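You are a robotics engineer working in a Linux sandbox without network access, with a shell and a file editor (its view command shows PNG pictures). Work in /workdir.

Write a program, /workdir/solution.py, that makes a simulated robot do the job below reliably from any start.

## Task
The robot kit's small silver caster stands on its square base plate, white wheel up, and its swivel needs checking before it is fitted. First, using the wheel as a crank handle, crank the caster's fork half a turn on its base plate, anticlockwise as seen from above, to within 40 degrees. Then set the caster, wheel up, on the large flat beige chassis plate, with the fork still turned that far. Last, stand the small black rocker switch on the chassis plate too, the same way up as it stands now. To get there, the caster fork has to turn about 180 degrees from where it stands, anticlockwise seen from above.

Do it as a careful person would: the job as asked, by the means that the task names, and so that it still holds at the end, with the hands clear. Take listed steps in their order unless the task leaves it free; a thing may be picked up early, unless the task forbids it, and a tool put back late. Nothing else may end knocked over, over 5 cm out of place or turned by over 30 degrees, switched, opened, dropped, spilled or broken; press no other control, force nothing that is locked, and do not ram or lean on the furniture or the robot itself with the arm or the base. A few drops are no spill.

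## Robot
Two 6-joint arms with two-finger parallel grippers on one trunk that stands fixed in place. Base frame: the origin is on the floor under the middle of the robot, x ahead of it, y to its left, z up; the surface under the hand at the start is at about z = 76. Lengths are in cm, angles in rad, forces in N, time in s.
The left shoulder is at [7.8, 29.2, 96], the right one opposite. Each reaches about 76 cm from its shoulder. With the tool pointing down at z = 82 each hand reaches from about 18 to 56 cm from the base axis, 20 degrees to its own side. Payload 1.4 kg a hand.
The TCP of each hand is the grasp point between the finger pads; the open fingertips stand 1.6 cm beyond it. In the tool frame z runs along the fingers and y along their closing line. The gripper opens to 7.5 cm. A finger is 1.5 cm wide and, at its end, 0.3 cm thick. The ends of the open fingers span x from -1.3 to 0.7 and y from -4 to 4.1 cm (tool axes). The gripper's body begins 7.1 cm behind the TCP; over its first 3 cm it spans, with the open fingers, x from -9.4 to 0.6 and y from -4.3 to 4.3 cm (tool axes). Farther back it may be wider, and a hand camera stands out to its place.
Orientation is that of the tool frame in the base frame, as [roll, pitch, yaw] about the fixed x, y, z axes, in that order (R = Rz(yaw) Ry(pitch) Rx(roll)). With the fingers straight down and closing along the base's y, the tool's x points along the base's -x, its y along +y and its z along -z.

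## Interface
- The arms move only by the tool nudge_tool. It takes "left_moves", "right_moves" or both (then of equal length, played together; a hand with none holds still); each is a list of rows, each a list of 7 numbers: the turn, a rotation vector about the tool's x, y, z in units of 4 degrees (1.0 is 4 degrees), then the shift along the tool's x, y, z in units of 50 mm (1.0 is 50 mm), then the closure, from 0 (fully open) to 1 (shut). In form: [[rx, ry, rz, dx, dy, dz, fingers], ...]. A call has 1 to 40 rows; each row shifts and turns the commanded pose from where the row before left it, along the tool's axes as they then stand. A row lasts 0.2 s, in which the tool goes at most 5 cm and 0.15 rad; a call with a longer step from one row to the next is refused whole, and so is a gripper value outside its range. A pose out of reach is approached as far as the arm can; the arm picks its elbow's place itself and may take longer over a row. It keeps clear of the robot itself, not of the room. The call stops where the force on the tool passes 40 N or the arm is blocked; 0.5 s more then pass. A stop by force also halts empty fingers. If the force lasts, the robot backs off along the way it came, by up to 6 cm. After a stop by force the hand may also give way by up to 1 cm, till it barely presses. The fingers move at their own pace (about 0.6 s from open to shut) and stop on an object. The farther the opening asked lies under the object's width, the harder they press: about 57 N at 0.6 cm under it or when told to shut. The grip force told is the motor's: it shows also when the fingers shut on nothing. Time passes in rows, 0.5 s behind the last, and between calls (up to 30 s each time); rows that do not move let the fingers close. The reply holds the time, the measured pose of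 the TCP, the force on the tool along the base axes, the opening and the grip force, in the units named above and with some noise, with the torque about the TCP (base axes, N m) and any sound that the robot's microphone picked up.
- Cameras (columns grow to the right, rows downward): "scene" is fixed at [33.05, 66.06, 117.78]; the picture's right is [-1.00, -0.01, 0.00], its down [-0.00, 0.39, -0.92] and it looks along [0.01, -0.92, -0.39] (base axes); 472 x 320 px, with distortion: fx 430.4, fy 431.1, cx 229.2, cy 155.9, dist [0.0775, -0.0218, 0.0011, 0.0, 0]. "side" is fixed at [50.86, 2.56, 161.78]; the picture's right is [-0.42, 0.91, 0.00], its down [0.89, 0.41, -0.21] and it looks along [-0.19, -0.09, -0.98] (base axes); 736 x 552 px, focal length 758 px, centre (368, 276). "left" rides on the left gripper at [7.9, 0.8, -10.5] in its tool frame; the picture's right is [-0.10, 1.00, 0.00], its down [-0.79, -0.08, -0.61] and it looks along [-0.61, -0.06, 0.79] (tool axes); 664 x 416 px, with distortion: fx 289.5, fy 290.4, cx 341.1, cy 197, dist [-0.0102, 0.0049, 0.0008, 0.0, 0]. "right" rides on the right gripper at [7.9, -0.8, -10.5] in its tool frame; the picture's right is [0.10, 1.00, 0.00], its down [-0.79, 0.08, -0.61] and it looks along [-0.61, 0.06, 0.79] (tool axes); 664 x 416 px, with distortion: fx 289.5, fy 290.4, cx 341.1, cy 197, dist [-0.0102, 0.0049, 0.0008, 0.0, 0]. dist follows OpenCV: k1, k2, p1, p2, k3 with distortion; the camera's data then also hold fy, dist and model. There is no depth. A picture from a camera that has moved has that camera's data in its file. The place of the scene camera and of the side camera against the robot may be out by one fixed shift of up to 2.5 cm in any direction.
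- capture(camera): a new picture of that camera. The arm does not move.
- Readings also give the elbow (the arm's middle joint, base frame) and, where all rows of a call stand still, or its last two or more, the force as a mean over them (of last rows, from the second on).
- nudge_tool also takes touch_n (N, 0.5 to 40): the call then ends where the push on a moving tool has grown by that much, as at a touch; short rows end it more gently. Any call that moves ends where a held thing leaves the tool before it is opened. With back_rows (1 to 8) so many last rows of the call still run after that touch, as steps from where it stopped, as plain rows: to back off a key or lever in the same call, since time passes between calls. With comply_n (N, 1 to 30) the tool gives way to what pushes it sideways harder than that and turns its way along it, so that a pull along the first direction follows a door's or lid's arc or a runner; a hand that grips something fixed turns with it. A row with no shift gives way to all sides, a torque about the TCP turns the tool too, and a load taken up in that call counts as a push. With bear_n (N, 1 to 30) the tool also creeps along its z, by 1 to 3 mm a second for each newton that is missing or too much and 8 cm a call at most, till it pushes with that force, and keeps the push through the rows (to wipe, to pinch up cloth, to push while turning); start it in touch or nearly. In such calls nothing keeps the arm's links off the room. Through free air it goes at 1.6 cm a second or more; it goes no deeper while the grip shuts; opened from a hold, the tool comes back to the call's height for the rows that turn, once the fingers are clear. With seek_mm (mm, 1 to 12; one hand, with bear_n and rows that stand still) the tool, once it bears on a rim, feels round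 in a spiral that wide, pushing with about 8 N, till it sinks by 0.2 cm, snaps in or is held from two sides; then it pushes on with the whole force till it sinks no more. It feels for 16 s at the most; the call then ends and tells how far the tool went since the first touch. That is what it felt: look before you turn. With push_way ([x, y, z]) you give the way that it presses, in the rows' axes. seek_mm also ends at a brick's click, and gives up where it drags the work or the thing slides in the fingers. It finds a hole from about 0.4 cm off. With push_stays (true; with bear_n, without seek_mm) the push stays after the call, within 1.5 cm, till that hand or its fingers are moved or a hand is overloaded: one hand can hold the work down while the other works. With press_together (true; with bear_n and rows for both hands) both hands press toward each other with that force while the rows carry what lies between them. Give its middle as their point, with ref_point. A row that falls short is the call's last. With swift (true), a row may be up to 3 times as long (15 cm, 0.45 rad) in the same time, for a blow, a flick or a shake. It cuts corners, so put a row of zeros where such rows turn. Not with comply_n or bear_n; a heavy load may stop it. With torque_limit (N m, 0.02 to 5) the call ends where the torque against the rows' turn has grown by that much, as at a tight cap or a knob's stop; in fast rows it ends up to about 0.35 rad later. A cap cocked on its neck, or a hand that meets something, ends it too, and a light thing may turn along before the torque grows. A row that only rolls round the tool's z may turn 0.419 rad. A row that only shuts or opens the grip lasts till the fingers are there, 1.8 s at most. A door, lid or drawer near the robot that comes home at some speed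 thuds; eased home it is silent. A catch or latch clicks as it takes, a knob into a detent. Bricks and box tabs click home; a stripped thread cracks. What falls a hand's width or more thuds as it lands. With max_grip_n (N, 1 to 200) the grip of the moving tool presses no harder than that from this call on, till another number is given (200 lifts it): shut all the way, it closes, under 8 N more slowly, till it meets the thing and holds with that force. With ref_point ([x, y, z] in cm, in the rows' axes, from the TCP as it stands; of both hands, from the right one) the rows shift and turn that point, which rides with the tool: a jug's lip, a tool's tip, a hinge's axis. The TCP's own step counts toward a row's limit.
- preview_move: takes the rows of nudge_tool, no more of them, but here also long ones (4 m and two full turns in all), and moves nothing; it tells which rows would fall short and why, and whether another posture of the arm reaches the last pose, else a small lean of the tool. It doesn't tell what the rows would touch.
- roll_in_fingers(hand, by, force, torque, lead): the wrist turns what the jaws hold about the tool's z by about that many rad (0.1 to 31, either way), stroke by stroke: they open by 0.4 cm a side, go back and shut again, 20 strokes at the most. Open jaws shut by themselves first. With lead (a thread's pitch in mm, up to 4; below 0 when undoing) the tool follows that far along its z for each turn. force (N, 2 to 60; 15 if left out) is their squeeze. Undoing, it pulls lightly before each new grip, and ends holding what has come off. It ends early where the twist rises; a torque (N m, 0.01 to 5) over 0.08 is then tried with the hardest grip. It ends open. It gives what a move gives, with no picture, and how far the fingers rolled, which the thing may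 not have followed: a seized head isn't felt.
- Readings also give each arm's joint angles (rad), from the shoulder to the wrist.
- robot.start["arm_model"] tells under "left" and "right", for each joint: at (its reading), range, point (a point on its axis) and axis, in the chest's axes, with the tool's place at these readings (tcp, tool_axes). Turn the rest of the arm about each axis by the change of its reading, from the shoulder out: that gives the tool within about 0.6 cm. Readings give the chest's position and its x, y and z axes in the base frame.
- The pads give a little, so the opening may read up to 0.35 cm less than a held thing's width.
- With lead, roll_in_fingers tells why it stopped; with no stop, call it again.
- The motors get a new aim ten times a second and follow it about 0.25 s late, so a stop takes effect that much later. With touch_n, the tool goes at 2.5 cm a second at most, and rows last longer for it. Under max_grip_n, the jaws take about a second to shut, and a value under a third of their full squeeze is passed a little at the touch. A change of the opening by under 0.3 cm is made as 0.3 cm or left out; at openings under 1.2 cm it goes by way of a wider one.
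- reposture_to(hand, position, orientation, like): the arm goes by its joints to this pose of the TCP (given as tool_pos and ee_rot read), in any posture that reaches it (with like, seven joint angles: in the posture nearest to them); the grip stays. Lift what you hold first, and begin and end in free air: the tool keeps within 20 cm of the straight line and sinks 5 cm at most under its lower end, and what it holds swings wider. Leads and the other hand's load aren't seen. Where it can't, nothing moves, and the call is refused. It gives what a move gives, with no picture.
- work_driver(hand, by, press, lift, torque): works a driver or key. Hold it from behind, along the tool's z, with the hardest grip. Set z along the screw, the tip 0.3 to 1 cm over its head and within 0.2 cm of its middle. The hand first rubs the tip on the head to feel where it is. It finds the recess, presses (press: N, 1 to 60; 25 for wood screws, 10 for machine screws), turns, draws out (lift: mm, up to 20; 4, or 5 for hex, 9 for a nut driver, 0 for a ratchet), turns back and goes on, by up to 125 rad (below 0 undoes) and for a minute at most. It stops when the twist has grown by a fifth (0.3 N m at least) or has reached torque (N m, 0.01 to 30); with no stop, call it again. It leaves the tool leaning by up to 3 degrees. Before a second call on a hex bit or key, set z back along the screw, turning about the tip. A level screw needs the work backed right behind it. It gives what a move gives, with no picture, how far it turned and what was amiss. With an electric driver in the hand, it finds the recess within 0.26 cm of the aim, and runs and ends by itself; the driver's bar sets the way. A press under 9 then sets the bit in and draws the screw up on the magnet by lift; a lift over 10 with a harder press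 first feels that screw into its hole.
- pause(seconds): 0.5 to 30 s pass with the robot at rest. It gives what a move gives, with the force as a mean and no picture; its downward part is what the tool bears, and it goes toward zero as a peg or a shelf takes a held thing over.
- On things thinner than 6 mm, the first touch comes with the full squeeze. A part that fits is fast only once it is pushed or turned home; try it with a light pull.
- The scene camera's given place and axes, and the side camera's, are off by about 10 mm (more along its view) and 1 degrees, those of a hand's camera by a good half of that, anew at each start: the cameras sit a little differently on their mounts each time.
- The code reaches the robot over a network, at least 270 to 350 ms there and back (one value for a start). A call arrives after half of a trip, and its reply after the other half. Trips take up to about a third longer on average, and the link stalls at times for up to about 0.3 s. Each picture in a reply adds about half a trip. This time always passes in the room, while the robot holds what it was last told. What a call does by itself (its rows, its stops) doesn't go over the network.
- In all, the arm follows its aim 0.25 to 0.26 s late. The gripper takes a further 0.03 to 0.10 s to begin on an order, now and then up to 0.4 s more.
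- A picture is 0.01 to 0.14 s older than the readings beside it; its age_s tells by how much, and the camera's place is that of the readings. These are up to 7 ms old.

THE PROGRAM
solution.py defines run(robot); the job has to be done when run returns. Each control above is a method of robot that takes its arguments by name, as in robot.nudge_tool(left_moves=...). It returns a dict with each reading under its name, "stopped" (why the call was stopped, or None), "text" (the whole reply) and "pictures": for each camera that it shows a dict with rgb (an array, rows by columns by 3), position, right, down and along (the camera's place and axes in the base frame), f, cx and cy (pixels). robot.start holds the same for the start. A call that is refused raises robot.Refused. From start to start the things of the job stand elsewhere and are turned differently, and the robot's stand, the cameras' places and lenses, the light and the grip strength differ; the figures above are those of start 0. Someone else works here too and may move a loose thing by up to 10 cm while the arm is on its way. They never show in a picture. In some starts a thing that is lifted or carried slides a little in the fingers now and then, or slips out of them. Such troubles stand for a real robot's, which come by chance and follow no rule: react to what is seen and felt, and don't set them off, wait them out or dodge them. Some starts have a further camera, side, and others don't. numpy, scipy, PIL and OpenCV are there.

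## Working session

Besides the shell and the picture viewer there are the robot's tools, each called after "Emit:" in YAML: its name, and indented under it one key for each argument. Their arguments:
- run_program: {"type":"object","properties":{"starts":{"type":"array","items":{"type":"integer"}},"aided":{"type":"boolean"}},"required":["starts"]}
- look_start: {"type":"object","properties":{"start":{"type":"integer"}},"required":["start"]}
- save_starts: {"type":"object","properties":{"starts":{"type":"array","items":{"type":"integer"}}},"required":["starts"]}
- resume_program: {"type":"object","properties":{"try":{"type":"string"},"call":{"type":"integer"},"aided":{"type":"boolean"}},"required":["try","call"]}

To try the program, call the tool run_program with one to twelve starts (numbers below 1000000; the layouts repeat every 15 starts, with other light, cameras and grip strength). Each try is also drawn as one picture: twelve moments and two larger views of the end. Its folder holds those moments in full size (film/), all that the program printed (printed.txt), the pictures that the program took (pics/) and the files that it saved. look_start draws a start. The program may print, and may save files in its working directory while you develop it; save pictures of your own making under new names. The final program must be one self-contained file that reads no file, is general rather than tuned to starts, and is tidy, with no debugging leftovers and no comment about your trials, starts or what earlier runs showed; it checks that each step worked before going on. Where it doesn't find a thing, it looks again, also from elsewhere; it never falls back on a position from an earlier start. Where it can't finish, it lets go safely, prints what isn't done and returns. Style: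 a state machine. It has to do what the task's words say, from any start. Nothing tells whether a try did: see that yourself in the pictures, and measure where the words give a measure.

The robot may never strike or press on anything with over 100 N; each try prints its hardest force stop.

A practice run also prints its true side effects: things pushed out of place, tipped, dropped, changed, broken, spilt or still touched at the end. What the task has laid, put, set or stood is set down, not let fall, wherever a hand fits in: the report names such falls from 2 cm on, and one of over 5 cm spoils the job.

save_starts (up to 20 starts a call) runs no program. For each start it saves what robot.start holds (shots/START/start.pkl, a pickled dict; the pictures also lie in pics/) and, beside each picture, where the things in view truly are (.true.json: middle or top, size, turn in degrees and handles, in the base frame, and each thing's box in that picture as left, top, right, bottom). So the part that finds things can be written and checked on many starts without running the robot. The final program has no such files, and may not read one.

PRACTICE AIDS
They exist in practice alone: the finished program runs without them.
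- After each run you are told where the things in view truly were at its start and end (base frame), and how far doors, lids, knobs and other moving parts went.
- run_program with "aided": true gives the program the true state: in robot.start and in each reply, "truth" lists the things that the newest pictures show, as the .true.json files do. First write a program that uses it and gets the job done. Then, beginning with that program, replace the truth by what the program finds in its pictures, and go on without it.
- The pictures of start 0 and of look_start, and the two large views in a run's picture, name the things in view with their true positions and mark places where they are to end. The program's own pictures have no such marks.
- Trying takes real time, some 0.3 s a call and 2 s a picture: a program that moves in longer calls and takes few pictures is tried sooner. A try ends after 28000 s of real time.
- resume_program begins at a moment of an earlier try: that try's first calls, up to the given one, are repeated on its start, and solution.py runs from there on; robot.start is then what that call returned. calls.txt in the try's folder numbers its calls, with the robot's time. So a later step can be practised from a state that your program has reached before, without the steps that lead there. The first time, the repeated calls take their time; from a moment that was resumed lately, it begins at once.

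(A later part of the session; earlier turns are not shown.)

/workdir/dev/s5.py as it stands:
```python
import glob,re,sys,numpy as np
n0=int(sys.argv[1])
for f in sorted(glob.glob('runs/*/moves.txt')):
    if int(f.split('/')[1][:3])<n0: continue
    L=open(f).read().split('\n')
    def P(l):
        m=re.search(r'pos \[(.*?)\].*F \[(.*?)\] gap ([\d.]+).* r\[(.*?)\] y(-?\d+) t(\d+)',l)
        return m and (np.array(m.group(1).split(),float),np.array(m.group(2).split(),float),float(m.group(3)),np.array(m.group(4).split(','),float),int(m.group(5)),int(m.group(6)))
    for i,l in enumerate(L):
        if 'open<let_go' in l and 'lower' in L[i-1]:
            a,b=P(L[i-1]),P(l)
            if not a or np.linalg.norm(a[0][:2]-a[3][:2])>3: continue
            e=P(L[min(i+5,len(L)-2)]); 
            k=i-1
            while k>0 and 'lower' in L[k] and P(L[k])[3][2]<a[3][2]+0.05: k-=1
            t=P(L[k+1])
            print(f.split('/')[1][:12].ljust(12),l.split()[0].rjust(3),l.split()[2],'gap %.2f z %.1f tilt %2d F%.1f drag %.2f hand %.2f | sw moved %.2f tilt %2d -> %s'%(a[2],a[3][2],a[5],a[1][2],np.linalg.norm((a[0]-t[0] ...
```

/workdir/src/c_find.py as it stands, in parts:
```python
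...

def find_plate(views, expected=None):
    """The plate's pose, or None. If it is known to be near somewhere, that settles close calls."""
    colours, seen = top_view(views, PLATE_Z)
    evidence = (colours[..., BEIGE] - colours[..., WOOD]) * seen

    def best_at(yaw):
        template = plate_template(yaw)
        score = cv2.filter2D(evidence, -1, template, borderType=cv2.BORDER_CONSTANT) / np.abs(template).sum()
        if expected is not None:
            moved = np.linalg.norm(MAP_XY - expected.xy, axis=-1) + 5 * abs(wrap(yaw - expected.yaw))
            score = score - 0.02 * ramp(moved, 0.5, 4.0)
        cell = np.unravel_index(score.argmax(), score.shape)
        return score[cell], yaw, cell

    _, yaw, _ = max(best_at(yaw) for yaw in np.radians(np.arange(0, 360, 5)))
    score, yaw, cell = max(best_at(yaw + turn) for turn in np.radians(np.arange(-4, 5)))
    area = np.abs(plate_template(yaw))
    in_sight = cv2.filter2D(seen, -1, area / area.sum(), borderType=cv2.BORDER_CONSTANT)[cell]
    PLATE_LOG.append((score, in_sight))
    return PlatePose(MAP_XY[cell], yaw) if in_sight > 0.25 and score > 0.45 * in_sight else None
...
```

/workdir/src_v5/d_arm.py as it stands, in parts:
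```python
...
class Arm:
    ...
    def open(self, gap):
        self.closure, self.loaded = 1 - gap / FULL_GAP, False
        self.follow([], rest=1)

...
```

Emit:
run_program:
  starts: [97,112,119,123,127,130]
  aided: true

```text
start 97: the program ran to its end; ended at 993 s after 604 calls; force stops 0; side effects: none; picture: runs/026_start97/film.png
truly, at the start (base frame, cm): caster fork middle [60.4, 20.9, 76.7], turned to -0.0 degrees (shut 0.0, open 360.0); caster middle [60.5, 20.8, 76.1], turned 44.0 degrees; chassis plate middle [48.8, -21.4, 76.1], turned -122.0 degrees; rocker switch middle [41.9, 12.7, 76.7], turned 50.0 degrees; rocker middle [41.9, 12.7, 77.5], turned to 11.0 degrees (shut 11.0, open -11.0); steel parts dish middle [70.0, -8.5, 78.1], turned -90.0 degrees; red lead middle [69.7, 55.8, 77.1]; battery holder middle [70.3, 56.3, 76.7], turned -90.0 degrees; AA battery middle [70.3, 50.5, 76.7], turned 0.0 degrees; AA battery middle [70.3, 49.1, 76.7], turned 0.0 degrees; AA battery middle [70.3, 47.7, 76.7], turned 0.0 degrees; AA battery middle [70.3, 46.2, 76.7], turned 0.0 degrees; caster wheel middle [59.8, 22.1, 78.0], turned to 0.0 degrees (shut 0.0, open 360.0)
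truly, at the end (base frame, cm): caster fork middle [60.4, 20.9, 76.7], turned to -0.0 degrees (shut 0.0, open 360.0); caster middle [60.5, 20.8, 76.1], turned 44.0 degrees; chassis plate middle [48.8, -22.4, 76.1], turned -121.0 degrees; rocker switch middle [46.5, -27.2, 77.0], turned -16.0 degrees; rocker middle [46.5, -27.2, 77.8], turned to 11.0 degrees (shut 11.0, open -11.0); pliers middle [51.8, -51.7, 76.8], turned -20.0 degrees; sponge middle [46.0, -66.0, 77.6]; caster wheel middle [59.8, 22.1, 78.0], turned to 0.0 degrees (shut 0.0, open 360.0); battery lead middle [68.6, 34.8, 76.2]; battery clip middle [69.0, 31.2, 76.3], turned -95.0 degrees; kitchen scale tare button middle [55.4, -70.5, 77.9], slid to -0.0 (shut 0.0, open 0.2); 9 volt battery middle [70.7, 42.3, 76.8], turned -90.0 degrees; AA battery middle [70.3, 46.2, 76.7], turned 0.0 degrees; AA battery middle [70.3, 47.7, 76.7], turned 0.0 degrees; solder reel middle [72.2, -37.6, 77.3], turned -90.0 degrees; barrel plug middle [71.4, 37.5, 76.4], turned -89.0 degrees
truly, parts that move: caster fork turns from 0 (shut) to 360 (open) degrees: -0 at the start, -0 to -0 on the way, -0 at the end; rocker turns from 11 (shut) to -11 (open) degrees: 11 at the start, 11 to 11 on the way, 11 at the end; caster wheel turns from 0 (shut) to 360 (open) degrees: 0 at the start, 0 to 0 on the way, 0 at the end; test key slides from 0 (shut) to 3 (open) mm: -0 at the start, -0 to -0 on the way, -0 at the end; ribbon end turns from 0 (shut) to 75 (open) degrees: -0 at the start, -0 to -0 on the way, -0 at the end; ribbon end turns from 0 (shut) to 75 (open) degrees: -0 at the start, -0 to -0 on the way, -0 at the end; sprung contact slides from 0 (shut) to 3 (open) mm: 0 at the start, 0 to 0 on the way, 0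 at the end; ribbon end turns from 0 (shut) to 75 (open) degrees: -0 at the start, -0 to -0 on the way, -0 at the end
SURVEY SWITCH (l5) SWITCH (r10) SWITCH (r10) SWITCH (r10) SW cpu 68

start 112: the program ran to its end; ended at 785 s after 498 calls; force stops 0; side effects: none; picture: runs/026_start112/film.png
truly, at the start (base frame, cm): caster fork middle [60.4, 20.9, 76.7], turned to -0.0 degrees (shut 0.0, open 360.0); caster middle [60.5, 20.8, 76.1], turned 44.0 degrees; chassis plate middle [48.8, -21.4, 76.1], turned -122.0 degrees; rocker switch middle [41.9, 12.7, 76.7], turned 49.0 degrees; rocker middle [41.9, 12.7, 77.5], turned to 11.0 degrees (shut 11.0, open -11.0); caster wheel middle [59.8, 22.1, 78.0], turned to 0.0 degrees (shut 0.0, open 360.0); battery clip middle [69.0, 31.2, 76.3], turned -95.0 degrees; sprung contact middle [70.0, 16.2, 78.9], slid to 0.0 (shut 0.0, open 0.3); battery lead middle [68.6, 34.8, 76.2]; test key middle [70.6, 10.6, 78.3], slid to -0.0 (shut 0.0, open 0.3)
truly, at the end (base frame, cm): caster fork middle [60.4, 20.9, 76.7], turned to -0.0 degrees (shut 0.0, open 360.0); caster middle [60.5, 20.8, 76.1], turned 44.0 degrees; chassis plate middle [48.0, -21.7, 76.1], turned -124.0 degrees; rocker switch middle [44.7, -26.5, 77.0], turned 46.0 degrees; rocker middle [44.7, -26.5, 77.8], turned to 11.0 degrees (shut 11.0, open -11.0); pliers middle [51.8, -51.8, 76.8], turned -20.0 degrees; sponge middle [46.0, -66.0, 77.6]; caster wheel middle [59.8, 22.1, 78.0], turned to 0.0 degrees (shut 0.0, open 360.0); battery lead middle [68.6, 34.8, 76.2]; kitchen scale tare button middle [55.4, -70.5, 77.9], slid to -0.0 (shut 0.0, open 0.2); battery clip middle [69.0, 31.2, 76.3], turned -95.0 degrees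; 9 volt battery middle [70.7, 42.3, 76.8], turned -90.0 degrees; AA battery middle [70.3, 46.2, 76.7], turned 0.0 degrees; AA battery middle [70.3, 47.6, 76.7], turned 0.0 degrees; AA battery middle [70.3, 49.1, 76.7], turned 0.0 degrees; barrel plug middle [71.4, 37.5, 76.4], turned -89.0 degrees
truly, parts that move: caster fork turns from 0 (shut) to 360 (open) degrees: -0 at the start, -0 to -0 on the way, -0 at the end; rocker turns from 11 (shut) to -11 (open) degrees: 11 at the start, 11 to 11 on the way, 11 at the end; caster wheel turns from 0 (shut) to 360 (open) degrees: 0 at the start, 0 to 0 on the way, 0 at the end; sprung contact slides from 0 (shut) to 3 (open) mm: 0 at the start, 0 to 0 on the way, 0 at the end; test key slides from 0 (shut) to 3 (open) mm: -0 at the start, -0 to -0 on the way, -0 at the end; kitchen scale tare button slides from 0 (shut) to 2 (open) mm: -0 at the start, -0 to -0 on the way, -0 at the end; ribbon end turns from 0 (shut) to 75 (open) degrees: -0 at the start, -0 to -0 on the way, -0 at the end; ribbon end turns from 0 (shut) to 75 (open) degrees: -0 at the start, -0 to -0 on the way, -0 at the end
SURVEY SWITCH (l5) SWITCH (r10) SWITCH (r10) SWITCH (r10) SW cpu 47

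start 119: the program ran to its end; ended at 931 s after 568 calls; force stops 0; side effects: none; picture: runs/026_start119/film.png
truly, at the start (base frame, cm): caster fork middle [50.5, 17.8, 76.7], turned to -0.0 degrees (shut 0.0, open 360.0); caster middle [50.5, 17.9, 76.1], turned -171.0 degrees; chassis plate middle [53.7, -14.2, 76.1], turned -24.0 degrees; rocker switch middle [51.4, 4.3, 76.7], turned -173.0 degrees; rocker middle [51.4, 4.3, 77.5], turned to 11.0 degrees (shut 11.0, open -11.0); caster wheel middle [50.3, 16.4, 78.0], turned to 0.0 degrees (shut 0.0, open 360.0)
truly, at the end (base frame, cm): caster fork middle [50.5, 17.8, 76.7], turned to -0.0 degrees (shut 0.0, open 360.0); caster middle [50.5, 17.9, 76.1], turned -171.0 degrees; chassis plate middle [53.4, -13.9, 76.1], turned -22.0 degrees; rocker switch middle [59.0, -16.6, 77.0], turned 103.0 degrees; pliers middle [56.8, -46.7, 76.8], turned -20.0 degrees; sponge middle [51.0, -61.0, 77.6]; caster wheel middle [50.3, 16.4, 78.0], turned to 0.0 degrees (shut 0.0, open 360.0); rocker middle [59.0, -16.6, 77.8], turned to 11.0 degrees (shut 11.0, open -11.0); kitchen scale tare button middle [60.4, -65.5, 77.9], slid to -0.0 (shut 0.0, open 0.2)
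truly, parts that move: caster fork turns from 0 (shut) to 360 (open) degrees: -0 at the start, -0 to -0 on the way, -0 at the end; rocker turns from 11 (shut) to -11 (open) degrees: 11 at the start, 11 to 11 on the way, 11 at the end; caster wheel turns from 0 (shut) to 360 (open) degrees: 0 at the start, 0 to 0 on the way, 0 at the end; sprung contact slides from 0 (shut) to 3 (open) mm: 0 at the start, 0 to 0 on the way, 0 at the end; test key slides from 0 (shut) to 3 (open) mm: -0 at the start, -0 to -0 on the way, -0 at the end; ribbon end turns from 0 (shut) to 75 (open) degrees: -0 at the start, -0 to -0 on the way, -0 at the end; ribbon end turns from 0 (shut) to 75 (open) degrees: -0 at the start, -0 to -0 on the way, -0 at the end; ribbon end turns from 0 (shut) to 75 (open) degrees: -0 at the start, -0 to -0 on the way, -0 at the end
SURVEY SWITCH (l15) SWITCH (r20) SWITCH (r20) SWITCH (r20) ? cpu 84

start 123: the program ran to its end; ended at 986 s after 608 calls; force stops 0; side effects: none; picture: runs/026_start123/film.png
truly, at the start (base frame, cm): caster fork middle [50.5, -9.0, 76.7], turned to -0.0 degrees (shut 0.0, open 360.0); caster middle [50.4, -8.9, 76.1], turned -125.0 degrees; chassis plate middle [47.0, -19.6, 76.1], turned -1.0 degrees; rocker switch middle [52.6, -3.2, 76.7], turned 15.0 degrees; caster wheel middle [51.3, -10.1, 78.0], turned to 0.0 degrees (shut 0.0, open 360.0); rocker middle [52.6, -3.2, 77.5], turned to 11.0 degrees (shut 11.0, open -11.0); wire offcut middle [68.8, -13.2, 77.5], turned -104.0 degrees; wire offcut middle [70.0, -13.5, 77.5], turned -92.0 degrees; steel parts dish middle [70.0, -13.5, 78.1], turned -90.0 degrees; pliers middle [51.8, -56.8, 76.8], turned -20.0 degrees; wire offcut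 middle [71.2, -13.8, 77.5], turned -80.0 degrees; soldering tile middle [71.5, -31.5, 76.3], turned -88.0 degrees
truly, at the end (base frame, cm): caster fork middle [50.5, -9.0, 76.7], turned to -0.0 degrees (shut 0.0, open 360.0); caster middle [50.4, -8.9, 76.1], turned -125.0 degrees; chassis plate middle [46.4, -20.1, 76.1], turned -3.0 degrees; rocker switch middle [51.9, -20.6, 77.0], turned -5.0 degrees; pliers middle [51.8, -56.8, 76.8], turned -20.0 degrees; rocker middle [52.0, -20.6, 77.8], turned to 11.0 degrees (shut 11.0, open -11.0); sponge middle [46.0, -71.0, 77.6]; caster wheel middle [51.3, -10.1, 78.0], turned to 0.0 degrees (shut 0.0, open 360.0); battery lead middle [68.6, 29.8, 76.2]; solder reel middle [72.2, -42.6, 77.3], turned -90.0 degrees; battery clip middle [69.0, 26.2, 76.3], turned -95.0 degrees; soldering tile middle [71.5, -31.5, 76.3], turned -88.0 degrees; barrel plug middle [71.4, 32.5, 76.4], turned -89.0 degrees
truly, parts that move: caster fork turns from 0 (shut) to 360 (open) degrees: -0 at the start, -0 to -0 on the way, -0 at the end; caster wheel turns from 0 (shut) to 360 (open) degrees: 0 at the start, 0 to 0 on the way, 0 at the end; rocker turns from 11 (shut) to -11 (open) degrees: 11 at the start, 11 to 11 on the way, 11 at the end; sprung contact slides from 0 (shut) to 3 (open) mm: 0 at the start, 0 to 0 on the way, 0 at the end; test key slides from 0 (shut) to 3 (open) mm: -0 at the start, -0 to -0 on the way, -0 at the end; ribbon end turns from 0 (shut) to 75 (open) degrees: -0 at the start, -0 to -0 on the way, -0 at the end; ribbon end turns from 0 (shut) to 75 (open) degrees: -0 at the start, -0 to -0 on the way, -0 at the end; ribbon span turns from 0 (shut) to 75 (open) degrees: -0.8 at the start, -0.8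 to -0.8 on the way, -0.8 at the end
SURVEY SWITCH (l35) SWITCH (r10) ? SWITCH (r0) SWITCH (r0) S cpu 68

start 127: the program ran to its end; ended at 983 s after 603 calls; force stops 0; side effects: none; picture: runs/026_start127/film.png
truly, at the start (base frame, cm): caster fork middle [60.4, 20.9, 76.7], turned to -0.0 degrees (shut 0.0, open 360.0); caster middle [60.5, 20.8, 76.1], turned 44.0 degrees; chassis plate middle [48.8, -21.4, 76.1], turned -122.0 degrees; rocker switch middle [41.9, 12.7, 76.7], turned 49.0 degrees; rocker middle [41.9, 12.7, 77.5], turned to 11.0 degrees (shut 11.0, open -11.0); caster wheel middle [59.8, 22.1, 78.0], turned to 0.0 degrees (shut 0.0, open 360.0); sprung contact middle [70.0, 16.2, 78.9], slid to 0.0 (shut 0.0, open 0.3); battery clip middle [69.0, 31.2, 76.3], turned -95.0 degrees; battery lead middle [68.6, 34.8, 76.2]; test key middle [70.6, 10.6, 78.3], slid to -0.0 (shut 0.0, open 0.3)
truly, at the end (base frame, cm): caster fork middle [60.4, 20.9, 76.7], turned to -0.0 degrees (shut 0.0, open 360.0); caster middle [60.5, 20.8, 76.1], turned 44.0 degrees; chassis plate middle [48.5, -21.1, 76.1], turned -123.0 degrees; rocker switch middle [45.7, -26.2, 77.0], turned -19.0 degrees; rocker middle [45.7, -26.2, 77.8], turned to 11.0 degrees (shut 11.0, open -11.0); pliers middle [51.8, -51.8, 76.8], turned -20.0 degrees; sponge middle [46.0, -66.0, 77.6]; caster wheel middle [59.8, 22.1, 78.0], turned to 0.0 degrees (shut 0.0, open 360.0); battery lead middle [68.6, 34.8, 76.2]; battery clip middle [69.0, 31.2, 76.3], turned -95.0 degrees; kitchen scale tare button middle [55.4, -70.5, 77.9], slid to -0.0 (shut 0.0, open 0.2); 9 volt battery middle [70.7, 42.3, 76.8], turned -90.0 degrees; AA battery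 middle [70.3, 46.2, 76.7], turned 0.0 degrees; AA battery middle [70.3, 47.6, 76.7], turned 0.0 degrees; AA battery middle [70.3, 49.1, 76.7], turned 0.0 degrees; barrel plug middle [71.4, 37.5, 76.4], turned -89.0 degrees
truly, parts that move: caster fork turns from 0 (shut) to 360 (open) degrees: -0 at the start, -0 to -0 on the way, -0 at the end; rocker turns from 11 (shut) to -11 (open) degrees: 11 at the start, 11 to 11 on the way, 11 at the end; caster wheel turns from 0 (shut) to 360 (open) degrees: 0 at the start, 0 to 0 on the way, 0 at the end; sprung contact slides from 0 (shut) to 3 (open) mm: 0 at the start, 0 to 0 on the way, 0 at the end; test key slides from 0 (shut) to 3 (open) mm: -0 at the start, -0 to -0 on the way, -0 at the end; ribbon end turns from 0 (shut) to 75 (open) degrees: -0 at the start, -0 to -0 on the way, -0 at the end; ribbon end turns from 0 (shut) to 75 (open) degrees: -0 at the start, -0 to -0 on the way, -0 at the end; ribbon span turns from 0 (shut) to 75 (open) degrees: -0.8 at the start, -0.8 to -0.8 on the way, -0.8 at the end
SURVEY SWITCH (l5) SWITCH (r10) SWITCH (r10) SWITCH (r10) SW cpu 69

start 130: the program ran to its end; ended at 983 s after 597 calls; force stops 0; side effects: none; picture: runs/026_start130/film.png
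truly, at the start (base frame, cm): caster fork middle [45.9, 21.7, 76.7], turned to -0.0 degrees (shut 0.0, open 360.0); caster middle [45.8, 21.8, 76.1], turned -121.0 degrees; chassis plate middle [42.1, -14.6, 76.1], turned 108.0 degrees; rocker switch middle [40.0, 6.9, 76.7], turned 32.0 degrees; caster wheel middle [46.8, 20.7, 78.0], turned to 0.0 degrees (shut 0.0, open 360.0); rocker middle [40.0, 6.9, 77.5], turned to 11.0 degrees (shut 11.0, open -11.0); sprung contact middle [65.0, 16.2, 78.9], slid to 0.0 (shut 0.0, open 0.3); wire offcut middle [63.8, -8.2, 77.5], turned -104.0 degrees; test key middle [65.6, 10.6, 78.3], slid to -0.0 (shut 0.0, open 0.3); battery clip middle [64.0, 31.2, 76.3], turned -95.0 degrees; steel parts dish middle [65.0, -8.5, 78.1], turned -90.0 degrees; battery lead middle [63.6, 34.8, 76.2]; cell tester middle [67.5, 13.2, 77.6], turned -90.0 degrees; ribbon end middle [67.7, 27.2, 76.3], turned to -0.0 degrees (shut 0.0, open 75.0); ribbon end middle [67.8, 28.7, 76.3], turned to -0.0 degrees (shut 0.0, open 75.0); barrel plug middle [66.4, 37.5, 76.4], turned -89.0 degrees
truly, at the end (base frame, cm): caster fork middle [45.9, 21.7, 76.7], turned to -0.0 degrees (shut 0.0, open 360.0); caster middle [45.8, 21.8, 76.1], turned -121.0 degrees; chassis plate middle [40.9, -14.2, 76.1], turned 109.0 degrees; rocker switch middle [40.3, -11.4, 77.0], turned -24.0 degrees; pliers middle [46.8, -51.7, 76.8], turned -20.0 degrees; caster wheel middle [46.8, 20.7, 78.0], turned to 0.0 degrees (shut 0.0, open 360.0); sponge middle [41.0, -66.0, 77.6]; rocker middle [40.3, -11.4, 77.8], turned to 11.0 degrees (shut 11.0, open -11.0); battery lead middle [63.6, 34.8, 76.2]; battery clip middle [64.0, 31.2, 76.3], turned -95.0 degrees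; 9 volt battery middle [65.7, 42.3, 76.8], turned -90.0 degrees; AA battery middle [65.3, 46.2, 76.7], turned 0.0 degrees; AA battery middle [65.3, 47.7, 76.7], turned 0.0 degrees; AA battery middle [65.3, 49.1, 76.7], turned 0.0 degrees; barrel plug middle [66.4, 37.5, 76.4], turned -89.0 degrees; AA battery middle [65.3, 50.5, 76.7], turned 0.0 degrees
truly, parts that move: caster fork turns from 0 (shut) to 360 (open) degrees: -0 at the start, -0 to -0 on the way, -0 at the end; caster wheel turns from 0 (shut) to 360 (open) degrees: 0 at the start, 0 to 0 on the way, 0 at the end; rocker turns from 11 (shut) to -11 (open) degrees: 11 at the start, 11 to 11 on the way, 11 at the end; sprung contact slides from 0 (shut) to 3 (open) mm: 0 at the start, 0 to 0 on the way, 0 at the end; test key slides from 0 (shut) to 3 (open) mm: -0 at the start, -0 to -0 on the way, -0 at the end; ribbon end turns from 0 (shut) to 75 (open) degrees: -0 at the start, -0 to -0 on the way, -0 at the end; ribbon end turns from 0 (shut) to 75 (open) degrees: -0 at the start, -0 to -0 on the way, -0 at the end; ribbon end turns from 0 (shut) to 75 (open) degrees: -0 at the start, -0 to -0 on the way, -0 at the end
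SURVEY SWITCH (r10) SWITCH (r0) SWITCH (r0) SWITCH (r0) SWIT cpu 65
```

```bash
cd /workdir && python dev/s5.py 26 | cut -c5-; grep -h "setback" runs/026*/log.txt; grep -c RAISE runs/026*/log.txt
```

```text
start112  54 l gap 1.50 z 76.7 tilt  2 F4.4 drag 0.04 hand 0.12 | sw moved 0.00 tilt  0 -> 0
start112 107 r gap 0.99 z 77.0 tilt  1 F5.2 drag 0.02 hand 0.04 | sw moved 0.00 tilt  0 -> 0
start112 143 r gap 1.50 z 77.0 tilt  0 F3.8 drag 0.00 hand 0.19 | sw moved 0.00 tilt  0 -> 0
start112 183 r gap 1.50 z 77.0 tilt  1 F4.5 drag 0.02 hand 0.02 | sw moved 0.10 tilt  0 -> 0
start112 221 r gap 0.99 z 77.0 tilt  0 F4.0 drag 0.01 hand 0.09 | sw moved 0.00 tilt  0 -> 0
start112 260 r gap 1.50 z 77.0 tilt  1 F3.4 drag 0.02 hand 0.07 | sw moved 0.00 tilt  0 -> 0
start112 298 r gap 1.50 z 77.0 tilt  0 F3.7 drag 0.01 hand 0.07 | sw moved 0.00 tilt  0 -> 0
start112 337 r gap 0.99 z 77.0 tilt  1 F3.8 drag 0.01 hand 0.16 | sw moved 0.28 tilt  0 -> 0
start112 375 r gap 1.47 z 77.0 tilt  0 F3.9 drag 0.08 hand 0.04 | sw moved 0.57 tilt  0 -> 0
start112 411 r gap 1.50 z 77.0 tilt  0 F3.3 drag 0.01 hand 0.04 | sw moved 0.00 tilt  0 -> 0
start112 449 r gap 0.99 z 77.0 tilt  2 F3.0 drag 0.02 hand 0.07 | sw moved 0.10 tilt  0 -> 0
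start112 492 r gap 1.50 z 77.0 tilt  0 F5.4 drag 0.01 hand 0.22 | sw moved 0.00 tilt  0 -> 0
start119  56 l gap 1.50 z 76.7 tilt  1 F3.8 drag 0.03 hand 0.56 | sw moved 0.00 tilt  0 -> 0
start119 105 r gap 0.97 z 77.0 tilt  2 F3.9 drag 0.25 hand 0.25 | sw moved 0.00 tilt  0 -> 0
start119 154 r gap 0.95 z 77.0 tilt  1 F3.4 drag 0.10 hand 0.04 | sw moved 0.00 tilt  0 -> 0
start119 196 r gap 1.48 z 77.0 tilt  3 F2.8 drag 0.12 hand 0.12 | sw moved 0.00 tilt  0 -> 0
start119 238 r gap 1.46 z 77.0 tilt  0 F2.8 drag 0.28 hand 0.17 | sw moved 0.10 tilt  0 -> 0
start119 281 r gap 1.50 z 77.0 tilt  1 F3.2 drag 0.08 hand 0.10 | sw moved 0.10 tilt  0 -> 0
start119 333 r gap 1.46 z 77.0 tilt  0 F4.3 drag 0.07 hand 0.12 | sw moved 0.00 tilt  0 -> 0
start119 379 r gap 0.99 z 77.0 tilt  2 F3.7 drag 0.02 hand 0.04 | sw moved 0.10 tilt  0 -> 0
start119 428 r gap 1.48 z 77.0 tilt  4 F3.3 drag 0.42 hand 0.15 | sw moved 0.10 tilt  0 -> 0
start119 476 r gap 1.46 z 77.0 tilt  1 F3.0 drag 0.04 hand 0.05 | sw moved 0.00 tilt  0 -> 0
start119 518 r gap 1.46 z 77.0 tilt  1 F3.9 drag 0.01 hand 0.07 | sw moved 0.00 tilt  0 -> 0
start119 562 r gap 1.46 z 77.0 tilt  1 F3.2 drag 0.13 hand 0.10 | sw moved 0.00 tilt  0 -> 0
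start123  66 l gap 1.47 z 76.7 tilt  3 F3.5 drag 0.33 hand 0.19 | sw moved 0.14 tilt  0 -> 0
start123 111 r gap 0.97 z 77.0 tilt  6 F5.1 drag 0.00 hand 0.03 | sw moved 0.00 tilt  0 -> 0
start123 152 r gap 1.50 z 77.0 tilt  1 F4.3 drag 0.00 hand 0.13 | sw moved 0.00 tilt  0 -> 0
start123 189 r gap 1.51 z 77.0 tilt  0 F3.9 drag 0.01 hand 0.09 | sw moved 0.00 tilt  0 -> 0
start123 227 r gap 0.97 z 77.0 tilt  5 F3.5 drag 0.02 hand 0.15 | sw moved 0.14 tilt 82 -> 82
start123 275 r gap 1.47 z 76.4 tilt 81 F3.3 drag 0.03 hand 0.01 | sw moved 0.00 tilt 82 -> 82
start123 321 r gap 1.47 z 76.7 tilt  3 F1.8 drag 0.21 hand 0.19 | sw moved 0.00 tilt  0 -> 0
start123 366 r gap 1.50 z 77.0 tilt  1 F3.9 drag 0.03 hand 0.18 | sw moved 0.00 tilt  0 -> 0
start123 409 r gap 1.50 z 77.0 tilt  0 F2.8 drag 0.02 hand 0.38 | sw moved 0.90 tilt  0 -> 0
start123 448 r gap 0.99 z 77.0 tilt  1 F3.9 drag 0.04 hand 0.04 | sw moved 0.00 tilt  0 -> 0
start123 485 r gap 1.50 z 77.0 tilt  1 F4.4 drag 0.01 hand 0.25 | sw moved 0.14 tilt  0 -> 0
start123 524 r gap 1.50 z 77.0 tilt  1 F3.5 drag 0.01 hand 0.09 | sw moved 0.10 tilt  0 -> 0
start123 563 r gap 1.00 z 77.0 tilt  1 F3.8 drag 0.01 hand 0.03 | sw moved 0.00 tilt  0 -> 0
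start123 602 r gap 1.47 z 77.0 tilt  1 F3.2 drag 0.02 hand 0.21 | sw moved 0.14 tilt  0 -> 0
start127  55 l gap 1.49 z 76.7 tilt  2 F3.0 drag 0.06 hand 0.09 | sw moved 0.00 tilt  0 -> 0
start127 111 r gap 0.99 z 77.0 tilt  1 F3.7 drag 0.00 hand 0.05 | sw moved 0.00 tilt  0 -> 0
start127 150 r gap 1.49 z 77.0 tilt  0 F3.9 drag 0.03 hand 0.11 | sw moved 0.00 tilt  0 -> 0
start127 189 r gap 1.49 z 77.0 tilt  0 F2.9 drag 0.03 hand 0.06 | sw moved 0.00 tilt  0 -> 0
start127 226 r gap 0.99 z 77.0 tilt  2 F4.2 drag 0.01 hand 0.16 | sw moved 0.00 tilt  0 -> 0
start127 266 r gap 1.49 z 77.0 tilt  1 F2.8 drag 0.02 hand 0.06 | sw moved 0.10 tilt  0 -> 0
start127 305 r gap 1.49 z 77.0 tilt  0 F3.9 drag 0.01 hand 0.06 | sw moved 0.00 tilt  0 -> 0
start127 345 r gap 0.99 z 77.0 tilt  1 F3.3 drag 0.03 hand 0.24 | sw moved 0.71 tilt 32 -> 82
start127 393 r gap 1.49 z 76.5 tilt 82 F4.8 drag 0.02 hand 0.34 | sw moved 0.00 tilt 82 -> 82
start127 438 r gap 1.45 z 76.7 tilt  8 F4.2 drag 0.14 hand 0.06 | sw moved 0.14 tilt  0 -> 0
start127 478 r gap 1.49 z 77.0 tilt  1 F2.5 drag 0.01 hand 0.11 | sw moved 0.00 tilt  0 -> 0
start127 518 r gap 1.49 z 77.0 tilt  1 F3.9 drag 0.03 hand 0.04 | sw moved 0.00 tilt  0 -> 0
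start127 555 r gap 0.96 z 77.0 tilt  3 F3.3 drag 0.03 hand 0.13 | sw moved 0.00 tilt  0 -> 0
start127 597 r gap 1.49 z 77.0 tilt  0 F4.9 drag 0.02 hand 0.03 | sw moved 0.00 tilt  0 -> 0
start130  70 r gap 1.51 z 77.0 tilt  1 F4.7 drag 0.05 hand 0.09 | sw moved 0.10 tilt  0 -> 0
start130 110 r gap 0.99 z 77.0 tilt  0 F4.4 drag 0.01 hand 0.13 | sw moved 0.00 tilt  0 -> 0
start130 148 r gap 1.51 z 77.0 tilt  0 F4.6 drag 0.02 hand 0.00 | sw moved 0.00 tilt  0 -> 0
start130 188 r gap 1.51 z 77.0 tilt  1 F2.7 drag 0.01 hand 0.04 | sw moved 0.00 tilt  0 -> 0
start130 232 r gap 0.99 z 77.0 tilt  1 F3.4 drag 0.01 hand 0.09 | sw moved 0.00 tilt  0 -> 0
start130 269 r gap 1.48 z 77.0 tilt  1 F5.1 drag 0.06 hand 0.18 | sw moved 0.10 tilt  0 -> 0
start130 308 r gap 1.48 z 77.0 tilt  0 F4.8 drag 0.07 hand 0.13 | sw moved 0.36 tilt  0 -> 0
start130 345 r gap 0.99 z 77.0 tilt  0 F2.5 drag 0.01 hand 0.04 | sw moved 0.00 tilt  0 -> 0
start130 386 r gap 1.48 z 77.0 tilt  0 F4.6 drag 0.01 hand 0.09 | sw moved 0.10 tilt  0 -> 0
start130 423 r gap 1.48 z 77.0 tilt  1 F4.7 drag 0.02 hand 0.15 | sw moved 0.10 tilt  0 -> 0
start130 463 r gap 0.99 z 77.0 tilt  1 F3.5 drag 0.04 hand 0.09 | sw moved 0.92 tilt 19 -> 82
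start130 507 r gap 1.48 z 76.5 tilt 82 F5.4 drag 0.01 hand 1.00 | sw moved 0.10 tilt 82 -> 82
start130 550 r gap 1.48 z 76.7 tilt  6 F1.0 drag 0.15 hand 0.09 | sw moved 0.14 tilt  0 -> 0
start130 591 r gap 1.51 z 77.0 tilt  0 F2.1 drag 0.04 hand 0.06 | sw moved 0.10 tilt  0 -> 0
start97   53 l gap 1.46 z 76.7 tilt  3 F3.1 drag 0.04 hand 0.08 | sw moved 0.00 tilt  0 -> 0
start97  105 r gap 0.97 z 77.0 tilt  1 F4.8 drag 0.01 hand 0.09 | sw moved 0.22 tilt  0 -> 0
start97  146 r gap 1.50 z 77.0 tilt  0 F3.7 drag 0.04 hand 0.01 | sw moved 0.00 tilt  0 -> 0
start97  186 r gap 1.47 z 77.0 tilt  1 F3.6 drag 0.02 hand 0.09 | sw moved 0.85 tilt  0 -> 0
start97  224 r gap 0.97 z 77.0 tilt  3 F3.6 drag 0.01 hand 0.11 | sw moved 0.22 tilt 82 -> 82
start97  269 r gap 1.47 z 76.5 tilt 82 F4.2 drag 0.01 hand 0.99 | sw moved 0.00 tilt 82 -> 82
start97  314 r gap 1.47 z 76.7 tilt  0 F3.1 drag 0.43 hand 0.18 | sw moved 0.00 tilt  0 -> 0
start97  358 r gap 1.50 z 77.0 tilt  1 F6.3 drag 0.01 hand 0.03 | sw moved 0.00 tilt  0 -> 0
start97  398 r gap 1.50 z 77.0 tilt  0 F3.8 drag 0.02 hand 0.05 | sw moved 0.00 tilt  0 -> 0
start97  438 r gap 0.99 z 77.0 tilt  1 F3.6 drag 0.05 hand 0.06 | sw moved 0.00 tilt  0 -> 0
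start97  477 r gap 1.50 z 77.0 tilt  0 F3.4 drag 0.03 hand 0.14 | sw moved 0.00 tilt  0 -> 0
start97  514 r gap 1.50 z 77.0 tilt  1 F4.6 drag 0.01 hand 0.09 | sw moved 0.00 tilt  0 -> 0
start97  553 r gap 0.97 z 77.0 tilt  2 F3.6 drag 0.02 hand 0.02 | sw moved 0.10 tilt  0 -> 0
start97  598 r gap 1.50 z 77.0 tilt  0 F4.8 drag 0.02 hand 0.19 | sw moved 0.00 tilt  0 -> 0
runs/026_start112/log.txt:0
runs/026_start119/log.txt:0
runs/026_start123/log.txt:2
runs/026_start127/log.txt:2
runs/026_start130/log.txt:2
runs/026_start97/log.txt:2
```

```bash
cd /workdir && cat > dev/s8.py <<'E'
import glob,re,sys,numpy as np
R=[]
for f in sorted(glob.glob('runs/*/moves.txt')):
    if int(f.split('/')[1][:3])<int(sys.argv[1]): continue
    L=open(f).read().split('\n'); G=[(int(re.match(r'\[(\d+)',l).group(1)),l) for l in open(f.replace('moves','log')) if ' grasp ' in l]
    def P(l):
        m=re.search(r'pos \[(.*?)\].*lead \[(.*?)\].*F \[(.*?)\] gap ([\d.]+).* r\[(.*?)\] y(-?\d+) t(\d+)',l)
        return m and (np.array(m.group(1).split(),float),np.array(m.group(3).split(),float),float(m.group(4)),np.array(m.group(5).split(','),float),int(m.group(6)),int(m.group(7)),np.array(m.group(2).split(),float))
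    for i,l in enumerate(L):
        if 'open<let_go' in l and 'lower' in L[i-1]:
            a,b=P(L[i-1]),P(l); n=int(l.split()[0]); g=[x for k,x in G if k<n][-1].split()
            if not a or g[3]!='switch' or a[3][2]<76.9: continue
            lean=np.radians(float(g[9])); e=P(L[min(i+5,len(L)-2)])
            fl=1.6-(a[0][2]-76.25-1.33)/np.cos(lean)
            kick=np.linalg.norm((b[3]-a[3])[:2])>0.3 or b[5]>15 or (e and e[5]>15)
            R.append((float(g[11]),np.degrees(lean),fl,kick,a[1][2],b[0][2]-a[0][2],a[6][2],f.split('/')[1],n))
for w in (1.05,1.5):
    r=sorted([x for x in R if x[0]==w],key=lambda x:x[2]); print(w,len(r))
    for c in np.array_split(np.arange(len(r)),8):
        print('  flange from tip %.2f-%.2f lean %.0f kicks %d/%d'%(r[c[0]][2],r[c[-1]][2],np.mean([r[k][1] for k in c]),sum(r[k][3] for k in c),len(c)))
for k in (0,1):
    r=np.array([x[4:7] for x in R if bool(x[3])==k]); print('kick',k,len(r),'F, dz at open, lead z',r.mean(0).round(2),r.std(0).round(2))
E
python dev/s8.py 17
```

```text
1.05 120
  flange from tip 0.12-0.63 lean 11 kicks 0/15
  flange from tip 0.63-0.83 lean 11 kicks 1/15
  flange from tip 0.83-0.90 lean 9 kicks 0/15
  flange from tip 0.90-0.99 lean 11 kicks 2/15
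  flange from tip 1.00-1.07 lean 10 kicks 1/15
  flange from tip 1.08-1.14 lean 11 kicks 4/15
  flange from tip 1.14-1.20 lean 13 kicks 9/15
  flange from tip 1.21-1.48 lean 17 kicks 7/15
1.5 126
  flange from tip -0.19-0.53 lean 12 kicks 0/16
  flange from tip 0.54-0.71 lean 8 kicks 0/16
  flange from tip 0.72-0.82 lean 14 kicks 0/16
  flange from tip 0.83-0.89 lean 9 kicks 0/16
  flange from tip 0.89-0.96 lean 8 kicks 1/16
  flange from tip 0.96-1.02 lean 13 kicks 5/16
  flange from tip 1.02-1.10 lean 11 kicks 4/15
  flange from tip 1.12-1.51 lean 10 kicks 7/15
kick 0 205 F, dz at open, lead z [ 3.6  -0.15 -0.84] [0.84 0.16 0.26]
kick 1 41 F, dz at open, lead z [ 3.24 -0.01 -0.83] [0.92 0.05 0.28]
```

```bash
cd /workdir && for r in 026_start97 026_start130 026_start119; do echo $r; grep -E "grasp|gripped|lowered" runs/$r/log.txt | sed 's/| true.*r\[/r[/; s/askew 0//' | paste - - - | awk '{$1=$1};1' | sed 's/\[[0-9]*\] //g; s/grasp //; s/expected/exp/' | cut -c1-190; done
```

```text
026_start97
left switch turn -90 lean 5 width 1.5 gripped [41.74 11.79 78.45] 1.46 r[42.0, 12.7, 76.7] y48 t2 f-0 lowered [40.06 -0.11 78.49] exp 78.40 r[40.6, 1.4, 76.7] y47 t3 f-0
right switch turn 0 lean 10 width 1.05 gripped [40.12 1.58 78.1 ] 0.97 r[40.5, 1.5, 76.7] y47 t0 f-0 lowered [ 47.48 -23.56 78.16] exp 78.73 r[47.8, -23.3, 77.0] y47 t1 f-0
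right switch turn -90 lean 10 width 1.5 gripped [ 48.05 -23.64 78.28] 1.5 r[47.9, -23.6, 77.0] y48 t0 f-0 lowered [ 52.2 -16.75 78.29] exp 78.73 r[52.1, -16.9, 77.0] y48 t0 f-0
right switch turn -90 lean 10 width 1.5 gripped [ 52.25 -17.15 78.1 ] 1.47 r[52.0, -17.0, 77.0] y47 t0 f-0 lowered [ 48.08 -23.63 78. ] exp 78.73 r[47.9, -23.6, 77.0] y47 t1 f-0
right switch turn 0 lean 5 width 1.05 gripped [ 46.97 -24.11 78. ] 0.97 r[47.2, -24.2, 77.0] y47 t3 f-0 lowered [ 45.7 -27.26 77.94] exp 78.70 r[45.9, -27.0, 77.0] y47 t3 f-0
right switchS turn 180 lean 0 width 1.5 lowered [ 45.63 -26.82 77.96] exp 77.78 r[45.7, -26.9, 76.8] y48 t82 f-0 gripped [ 45.52 -26.88 77.93] 1.47 r[45.7, -27.1, 76.8] y44 t82 f-0
lowered [ 40.03 -17.55 77.67] exp 77.80 r[40.2, -18.2, 76.5] y29 t82 f-0 right switchS turn 0 lean -37 width 1.5 lowered [ 39.03 -17.16 77.36] expected 77.67 r[40.2, -18.2, 76.5] y29 t82 f-0
gripped [ 39.08 -17.31 77.36] 1.47 r[40.1, -18.3, 76.5] y26 t82 f-0 lowered [ 40.36 -18.73 78.47] exp 78.53 r[40.8, -17.7, 76.7] y-19 t0 f-0 right switch turn 90 lean 0 width 1.5
gripped [ 40.47 -17.67 78. ] 1.5 r[40.7, -17.7, 76.7] y-19 t0 f-0 lowered [ 45.47 -27.65 78.22] exp 78.65 r[45.6, -27.7, 77.0] y-19 t1 f-0 right switch turn 90 lean 10 width 1.5
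gripped [ 45.43 -27.64 78.3 ] 1.5 r[45.5, -27.6, 77.0] y-20 t0 f-0 lowered [ 51.61 -18.37 78.34] exp 78.73 r[51.7, -18.4, 77.0] y-20 t0 f-0 right switch turn 0 lean 10 width 1.05
gripped [ 51.64 -18.53 78.2 ] 0.99 r[51.7, -18.6, 77.0] y-18 t1 f-0 lowered [ 47.82 -24.65 78.11] exp 78.73 r[47.9, -24.7, 77.0] y-18 t1 f-0 right switch turn 90 lean 0 width 1.5
gripped [ 47.56 -24.77 78.13] 1.5 r[47.7, -24.7, 77.0] y-18 t0 f-0 lowered [ 46.1 -27.34 78.05] exp 78.65 r[46.2, -27.2, 77.0] y-18 t0 f-0 right switch turn 90 lean 0 width 1.5
gripped [ 45.99 -27.34 78.09] 1.5 r[46.2, -27.2, 77.0] y-17 t1 f-0 lowered [ 47.35 -24.73 78.08] exp 78.65 r[47.5, -24.7, 77.0] y-17 t1 f-0 right switch turn 0 lean 10 width 1.05
gripped [ 47.91 -24.79 78.58] 0.97 r[47.7, -24.7, 77.1] y-16 t2 f-0 lowered [ 51.67 -17.61 78.54] exp 78.73 r[51.5, -17.7, 77.0] y-16 t2 f-0 right switch turn 90 lean 10 width 1.5
gripped [ 51.27 -17.64 78.38] 1.5 r[51.4, -17.6, 77.0] y-17 t1 f-0 lowered [ 46.34 -27.49 78.25] exp 78.73 r[46.5, -27.2, 77.0] y-16 t0 f-0
026_start130
right switch turn 90 lean 10 width 1.5 gripped [39.78 8.1 78.31] 1.51 r[40.0, 6.9, 76.7] y32 t0 f-0 lowered [ 41.32 -11.09 78.3 ] exp 78.73 r[41.3, -11.9, 77.0] y18 t1 f-0
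right switch turn 0 lean 0 width 1.05 gripped [ 41.24 -11.68 78.28] 0.99 r[41.2, -12.1, 77.0] y16 t1 f-0 lowered [ 44.01 -19.38 78.16] exp 78.65 r[43.9, -19.7, 77.0] y17 t0 f-0
right switch turn -90 lean 0 width 1.5 gripped [ 43.66 -19.55 78.41] 1.51 r[43.8, -19.7, 77.0] y17 t0 f-0 lowered [ 41.33 -11.54 78.42] exp 78.65 r[41.6, -12.0, 77.0] y31 t0 f-0
right switch turn -90 lean 0 width 1.5 gripped [ 41.26 -11.6 78.42] 1.51 r[41.5, -12.1, 77.0] y31 t1 f-0 lowered [ 43.71 -19.37 78.3 ] exp 78.65 r[43.9, -19.7, 77.0] y30 t1 f-0
right switch turn 0 lean 0 width 1.05 gripped [ 43.81 -19.22 78.32] 0.99 r[43.9, -19.6, 77.0] y29 t0 f-0 lowered [40.02 -8.16 78.41] exp 78.65 r[40.2, -8.7, 77.0] y30 t1 f-0
right switch turn -90 lean 0 width 1.5 gripped [39.94 -8.3 78.34] 1.48 r[40.2, -8.7, 77.0] y29 t1 f-0 lowered [ 40.99 -11.76 78.24] exp 78.65 r[41.2, -12.1, 77.0] y29 t1 f-0
right switch turn -90 lean 0 width 1.5 gripped [ 40.64 -11.69 78.21] 1.48 r[40.9, -12.2, 77.0] y29 t0 f-0 lowered [ 43.57 -19.18 78.1 ] exp 78.65 r[43.8, -19.3, 77.0] y29 t0 f-0
right switch turn 0 lean 0 width 1.05 gripped [ 43.45 -19.05 78.11] 0.99 r[43.5, -19.4, 77.0] y28 t0 f-0 lowered [ 40.8 -11.83 78.16] exp 78.65 r[40.9, -12.4, 77.0] y28 t0 f-0
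right switch turn -90 lean 0 width 1.5 gripped [ 40.53 -11.92 78.36] 1.48 r[40.8, -12.4, 77.0] y28 t0 f-0 lowered [39.89 -8.33 78.33] exp 78.65 r[40.1, -8.9, 77.0] y42 t0 f-0
right switch turn -90 lean 0 width 1.5 gripped [39.75 -8.6 78.29] 1.48 r[39.9, -9.0, 77.0] y43 t1 f-0 lowered [ 40.77 -11.62 78.22] exp 78.65 r[40.9, -12.0, 77.0] y43 t1 f-0
right switch turn 0 lean 0 width 1.05 gripped [ 40.55 -11.35 77.99] 0.99 r[40.7, -11.9, 77.0] y42 t0 f-0 lowered [ 43.29 -19.39 77.86] exp 78.65 r[43.3, -19.6, 77.0] y42 t1 f-0
right switchS turn 180 lean 0 width 1.5 lowered [ 41.93 -18.42 77.96] exp 77.87 r[42.5, -19.0, 76.8] y53 t82 f-0 gripped [ 41.84 -18.46 77.95] 1.48 r[42.4, -19.0, 76.8] y53 t82 f-0
lowered [ 34.09 -21.68 77.74] exp 77.80 r[34.5, -22.4, 76.5] y23 t82 f-0 right switchS turn 0 lean -37 width 1.5 lowered [ 33.44 -20.67 77.46] expected 77.67 r[34.6, -22.4, 76.5] y23 t82 f-0
gripped [ 33.5 -20.74 77.47] 1.48 r[34.5, -22.5, 76.5] y19 t82 f-0 lowered [ 33.75 -22.79 78.59] exp 78.53 r[34.1, -21.9, 76.7] y-24 t6 f-0 right switch turn 90 lean 0 width 1.5
gripped [ 34.02 -21.34 78.17] 1.51 r[34.1, -21.9, 76.7] y-25 t1 f-0 lowered [ 40.27 -10.73 78.52] exp 78.65 r[40.3, -11.3, 77.0] y-24 t0 f-0
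026_start119
left switch turn -90 lean 15 width 1.5 gripped [51.41 3.68 78.13] 1.5 r[51.4, 4.3, 76.8] y-174 t0 f-0 lowered [44.2 -0.07 78. ] exp 78.45 r[44.3, 0.5, 76.7] y-175 t1 f-0
right switch turn 0 lean 20 width 1.05 gripped [44. -0.04 78.27] 0.97 r[44.3, 0.6, 76.7] y-174 t0 f-0 lowered [ 55.62 -15.9 78.33] exp 78.76 r[56.2, -15.5, 77.0] y-174 t2 f-0
right switch turn 0 lean 20 width 1.05 gripped [ 56.03 -15.84 78.25] 0.95 r[56.3, -15.5, 77.0] y-175 t0 f-0 lowered [ 48.93 -11.72 78.25] exp 78.76 r[49.2, -11.4, 77.0] y-175 t1 f-0
right switch turn 90 lean 20 width 1.5 gripped [ 48.98 -12.06 78.16] 1.48 r[49.1, -11.4, 77.0] y-176 t1 f-0 lowered [ 55.87 -15.75 77.97] exp 78.76 r[56.1, -15.2, 77.0] y125 t3 f-0
right switch turn 90 lean 20 width 1.5 gripped [ 55.8 -15.33 78.41] 1.46 r[56.1, -15.1, 77.0] y124 t0 f-0 lowered [ 58.91 -16.82 78.38] exp 78.76 r[59.1, -16.4, 77.0] y124 t0 f-0
right switch turn 90 lean 20 width 1.5 gripped [ 58.64 -16.63 77.96] 1.5 r[59.0, -16.3, 77.0] y123 t0 f-0 lowered [ 55.92 -15.34 77.9 ] exp 78.76 r[56.3, -15.0, 77.0] y123 t1 f-0
right switch turn 90 lean 20 width 1.5 gripped [ 56.13 -15.18 78.25] 1.46 r[56.3, -15.0, 77.0] y122 t1 f-0 lowered [ 48.87 -11.88 78.22] exp 78.76 r[49.0, -11.5, 77.0] y122 t0 f-0
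right switch turn 0 lean 15 width 1.05 gripped [ 49.09 -11.97 78.34] 0.99 r[48.9, -11.6, 77.0] y122 t0 f-0 lowered [ 55.99 -15.63 78.24] exp 78.75 r[56.1, -15.3, 77.0] y-179 t2 f-0
right switch turn 90 lean 25 width 1.5 gripped [ 55.75 -16. 78.06] 1.48 r[55.9, -15.4, 77.0] y-179 t1 f-0 lowered [ 58.88 -16.37 77.78] exp 78.75 r[59.3, -16.1, 77.0] y106 t4 f-0
right switch turn 90 lean 20 width 1.5 gripped [ 58.63 -16.38 78.22] 1.46 r[58.9, -16.0, 77.0] y103 t1 f-0 lowered [ 55.43 -14.95 78.15] exp 78.76 r[55.9, -14.7, 77.0] y103 t1 f-0
right switch turn 90 lean 15 width 1.5 gripped [ 55.65 -14.95 78.24] 1.46 r[55.8, -14.6, 77.0] y103 t0 f-0 lowered [ 47.98 -11.7 78.23] exp 78.75 r[48.1, -11.4, 77.0] y103 t1 f-0
right switch turn 90 lean 20 width 1.5 gripped [ 47.66 -11.93 78.21] 1.46 r[48.1, -11.4, 77.0] y103 t0 f-0 lowered [ 58.41 -17. 78.11] exp 78.76 r[59.0, -16.6, 77.0] y102 t1 f-0
```

```bash
cd /workdir && python - <<'E'
import glob,re,numpy as np
R=[]
for f in sorted(glob.glob('runs/026*/moves.txt')):
    L=open(f).read().split('\n')
    def E(l): return np.array(re.search(r'err \[(.*?)\]',l).group(1).split(),float)
    for i,l in enumerate(L):
        if 'grip<grasp' in l and 'steer<grasp' in L[i-1]:
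            R.append([E(L[i-4])[2],E(L[i-3])[2],E(L[i-2])[2],E(L[i-1])[2],E(l)[2],E(L[i+1])[2],np.linalg.norm(E(L[i+1])[:2])])
R=np.array(R); print(R.mean(0).round(2),R.std(0).round(2)); print(R[::5].round(2))
E
grep -n -B9 -A1 "^16[3-9].*grip<grasp" runs/026_start97/moves.txt | sed 's/ c\[.*//' | cut -c1-170 | head -14
```

```text
[ 0.05  0.01 -0.01 -0.02 -0.15 -0.15  0.13] [0.18 0.17 0.13 0.08 0.11 0.11 0.09]
[[-0.    0.03  0.04 -0.06 -0.27 -0.27  0.2 ]
 [-0.    0.09 -0.06  0.   -0.12 -0.12  0.03]
 [ 0.01 -0.22 -0.17 -0.08 -0.1  -0.1   0.12]
 [-0.13 -0.34 -0.2  -0.19 -0.13 -0.15  0.06]
 [ 0.31  0.24  0.19 -0.16 -0.22 -0.22  0.09]
 [ 0.15  0.08  0.03 -0.05 -0.22 -0.22  0.11]
 [ 0.46  0.41  0.15 -0.09 -0.33 -0.33  0.18]
 [-0.02 -0.03  0.04 -0.03 -0.14 -0.15  0.15]
 [-0.05 -0.02 -0.12  0.15 -0.1  -0.1   0.14]
 [ 0.08  0.06 -0.03 -0.07 -0.29 -0.29  0.21]
 [ 0.14 -0.08  0.07  0.    0.   -0.01  0.09]
 [-0.1   0.04 -0.03 -0.   -0.19 -0.19  0.06]
 [ 0.02  0.02 -0.02  0.11  0.05  0.05  0.12]
 [ 0.06  0.09 -0.07  0.02 -0.18 -0.18  0.09]
 [-0.16  0.03 -0.01 -0.    0.11  0.11  0.37]]
130-152 261 r open<grasp pos [ 51.38 -16.13  82.96] err [-0.19  0.06 -0.1 ] lead [0.11 0.22 0.74] rot [ 0.3  1.4 -0.1] F [-1.27 -1.27 -1.72] gap 3.69 
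131-153 262 r steer<grasp pos [ 51.73 -16.08  83.54] err [0.1 0.1 0.3] lead [0.24 0.18 0.81] rot [0.4 0.8 0.2] F [-1.7 -1.3 -1. ] gap 3.69 
132-155 264 r steer<grasp pos [ 52.36 -16.13  83.23] err [0.53 0.28 1.28] lead [0.17 0.11 0.61] rot [ 0.8 -0.2  0.2] F [-0.8 -0.8  1.8] gap 3.69 
133-156 266 r steer<grasp pos [ 51.91 -16.3   80.89] err [-0.11  0.34  0.24] lead [-0.2  -0.08 -0.29] rot [ 0.7 -0.1  0.2] F [0.2 0.7 0.9] gap 3.69 
134-157 267 r steer<grasp pos [ 52.02 -16.43  80.79] err [-0.    0.21  0.14] lead [-0.14 -0.25 -0.41] rot [ 0.7 -0.3 -0. ] F [0.4 0.9 0.8] gap 3.69 
135-159 270 r steer<grasp pos [ 52.17 -16.85  80.22] err [ 0.05 -0.08  0.33] lead [-0.14 -0.4  -0.5 ] rot [ 0.7 -0.4 -0.1] F [-2.5  0.5  2. ] gap 3.69 
136-160 271 r steer<grasp pos [ 52.25 -16.97  79.19] err [ 0.03 -0.08  0.06] lead [-0.17 -0.34 -0.73] rot [ 0.7 -0.4 -0.1] F [0.7 0.6 1.5] gap 3.69 
137-161 272 r steer<grasp pos [ 52.35 -17.06  78.26] err [ 0.03 -0.04 -0.11] lead [-0.19 -0.29 -0.77] rot [ 0.7 -0.4 -0.2] F [1.3 1.2 1.9] gap 3.69 
138-162 274 r grip<grasp pos [ 52.25 -17.14  78.1 ] err [-0.07 -0.12 -0.27] lead [-0.19 -0.29 -0.77] rot [ 0.6 -0.4 -0.2] F [-1.11  0.31  1.22] gap 1.47 
139:163 276 r grip<grasp pos [ 52.25 -17.15  78.1 ] err [-0.07 -0.13 -0.27] lead [-0.19 -0.29 -0.77] rot [ 0.6 -0.4 -0.2] F [-3.11 -0.32  1.08] gap 1.47 
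140-164 277 r steer<carry pos [ 52.04 -17.19  78.35] err [-0.28 -0.17 -0.69] lead [-0.14 -0.2  -0.58] rot [ 0.5  0.3 -0.2] F [-8.9 -1.5  1. ] gap 1.47 
```

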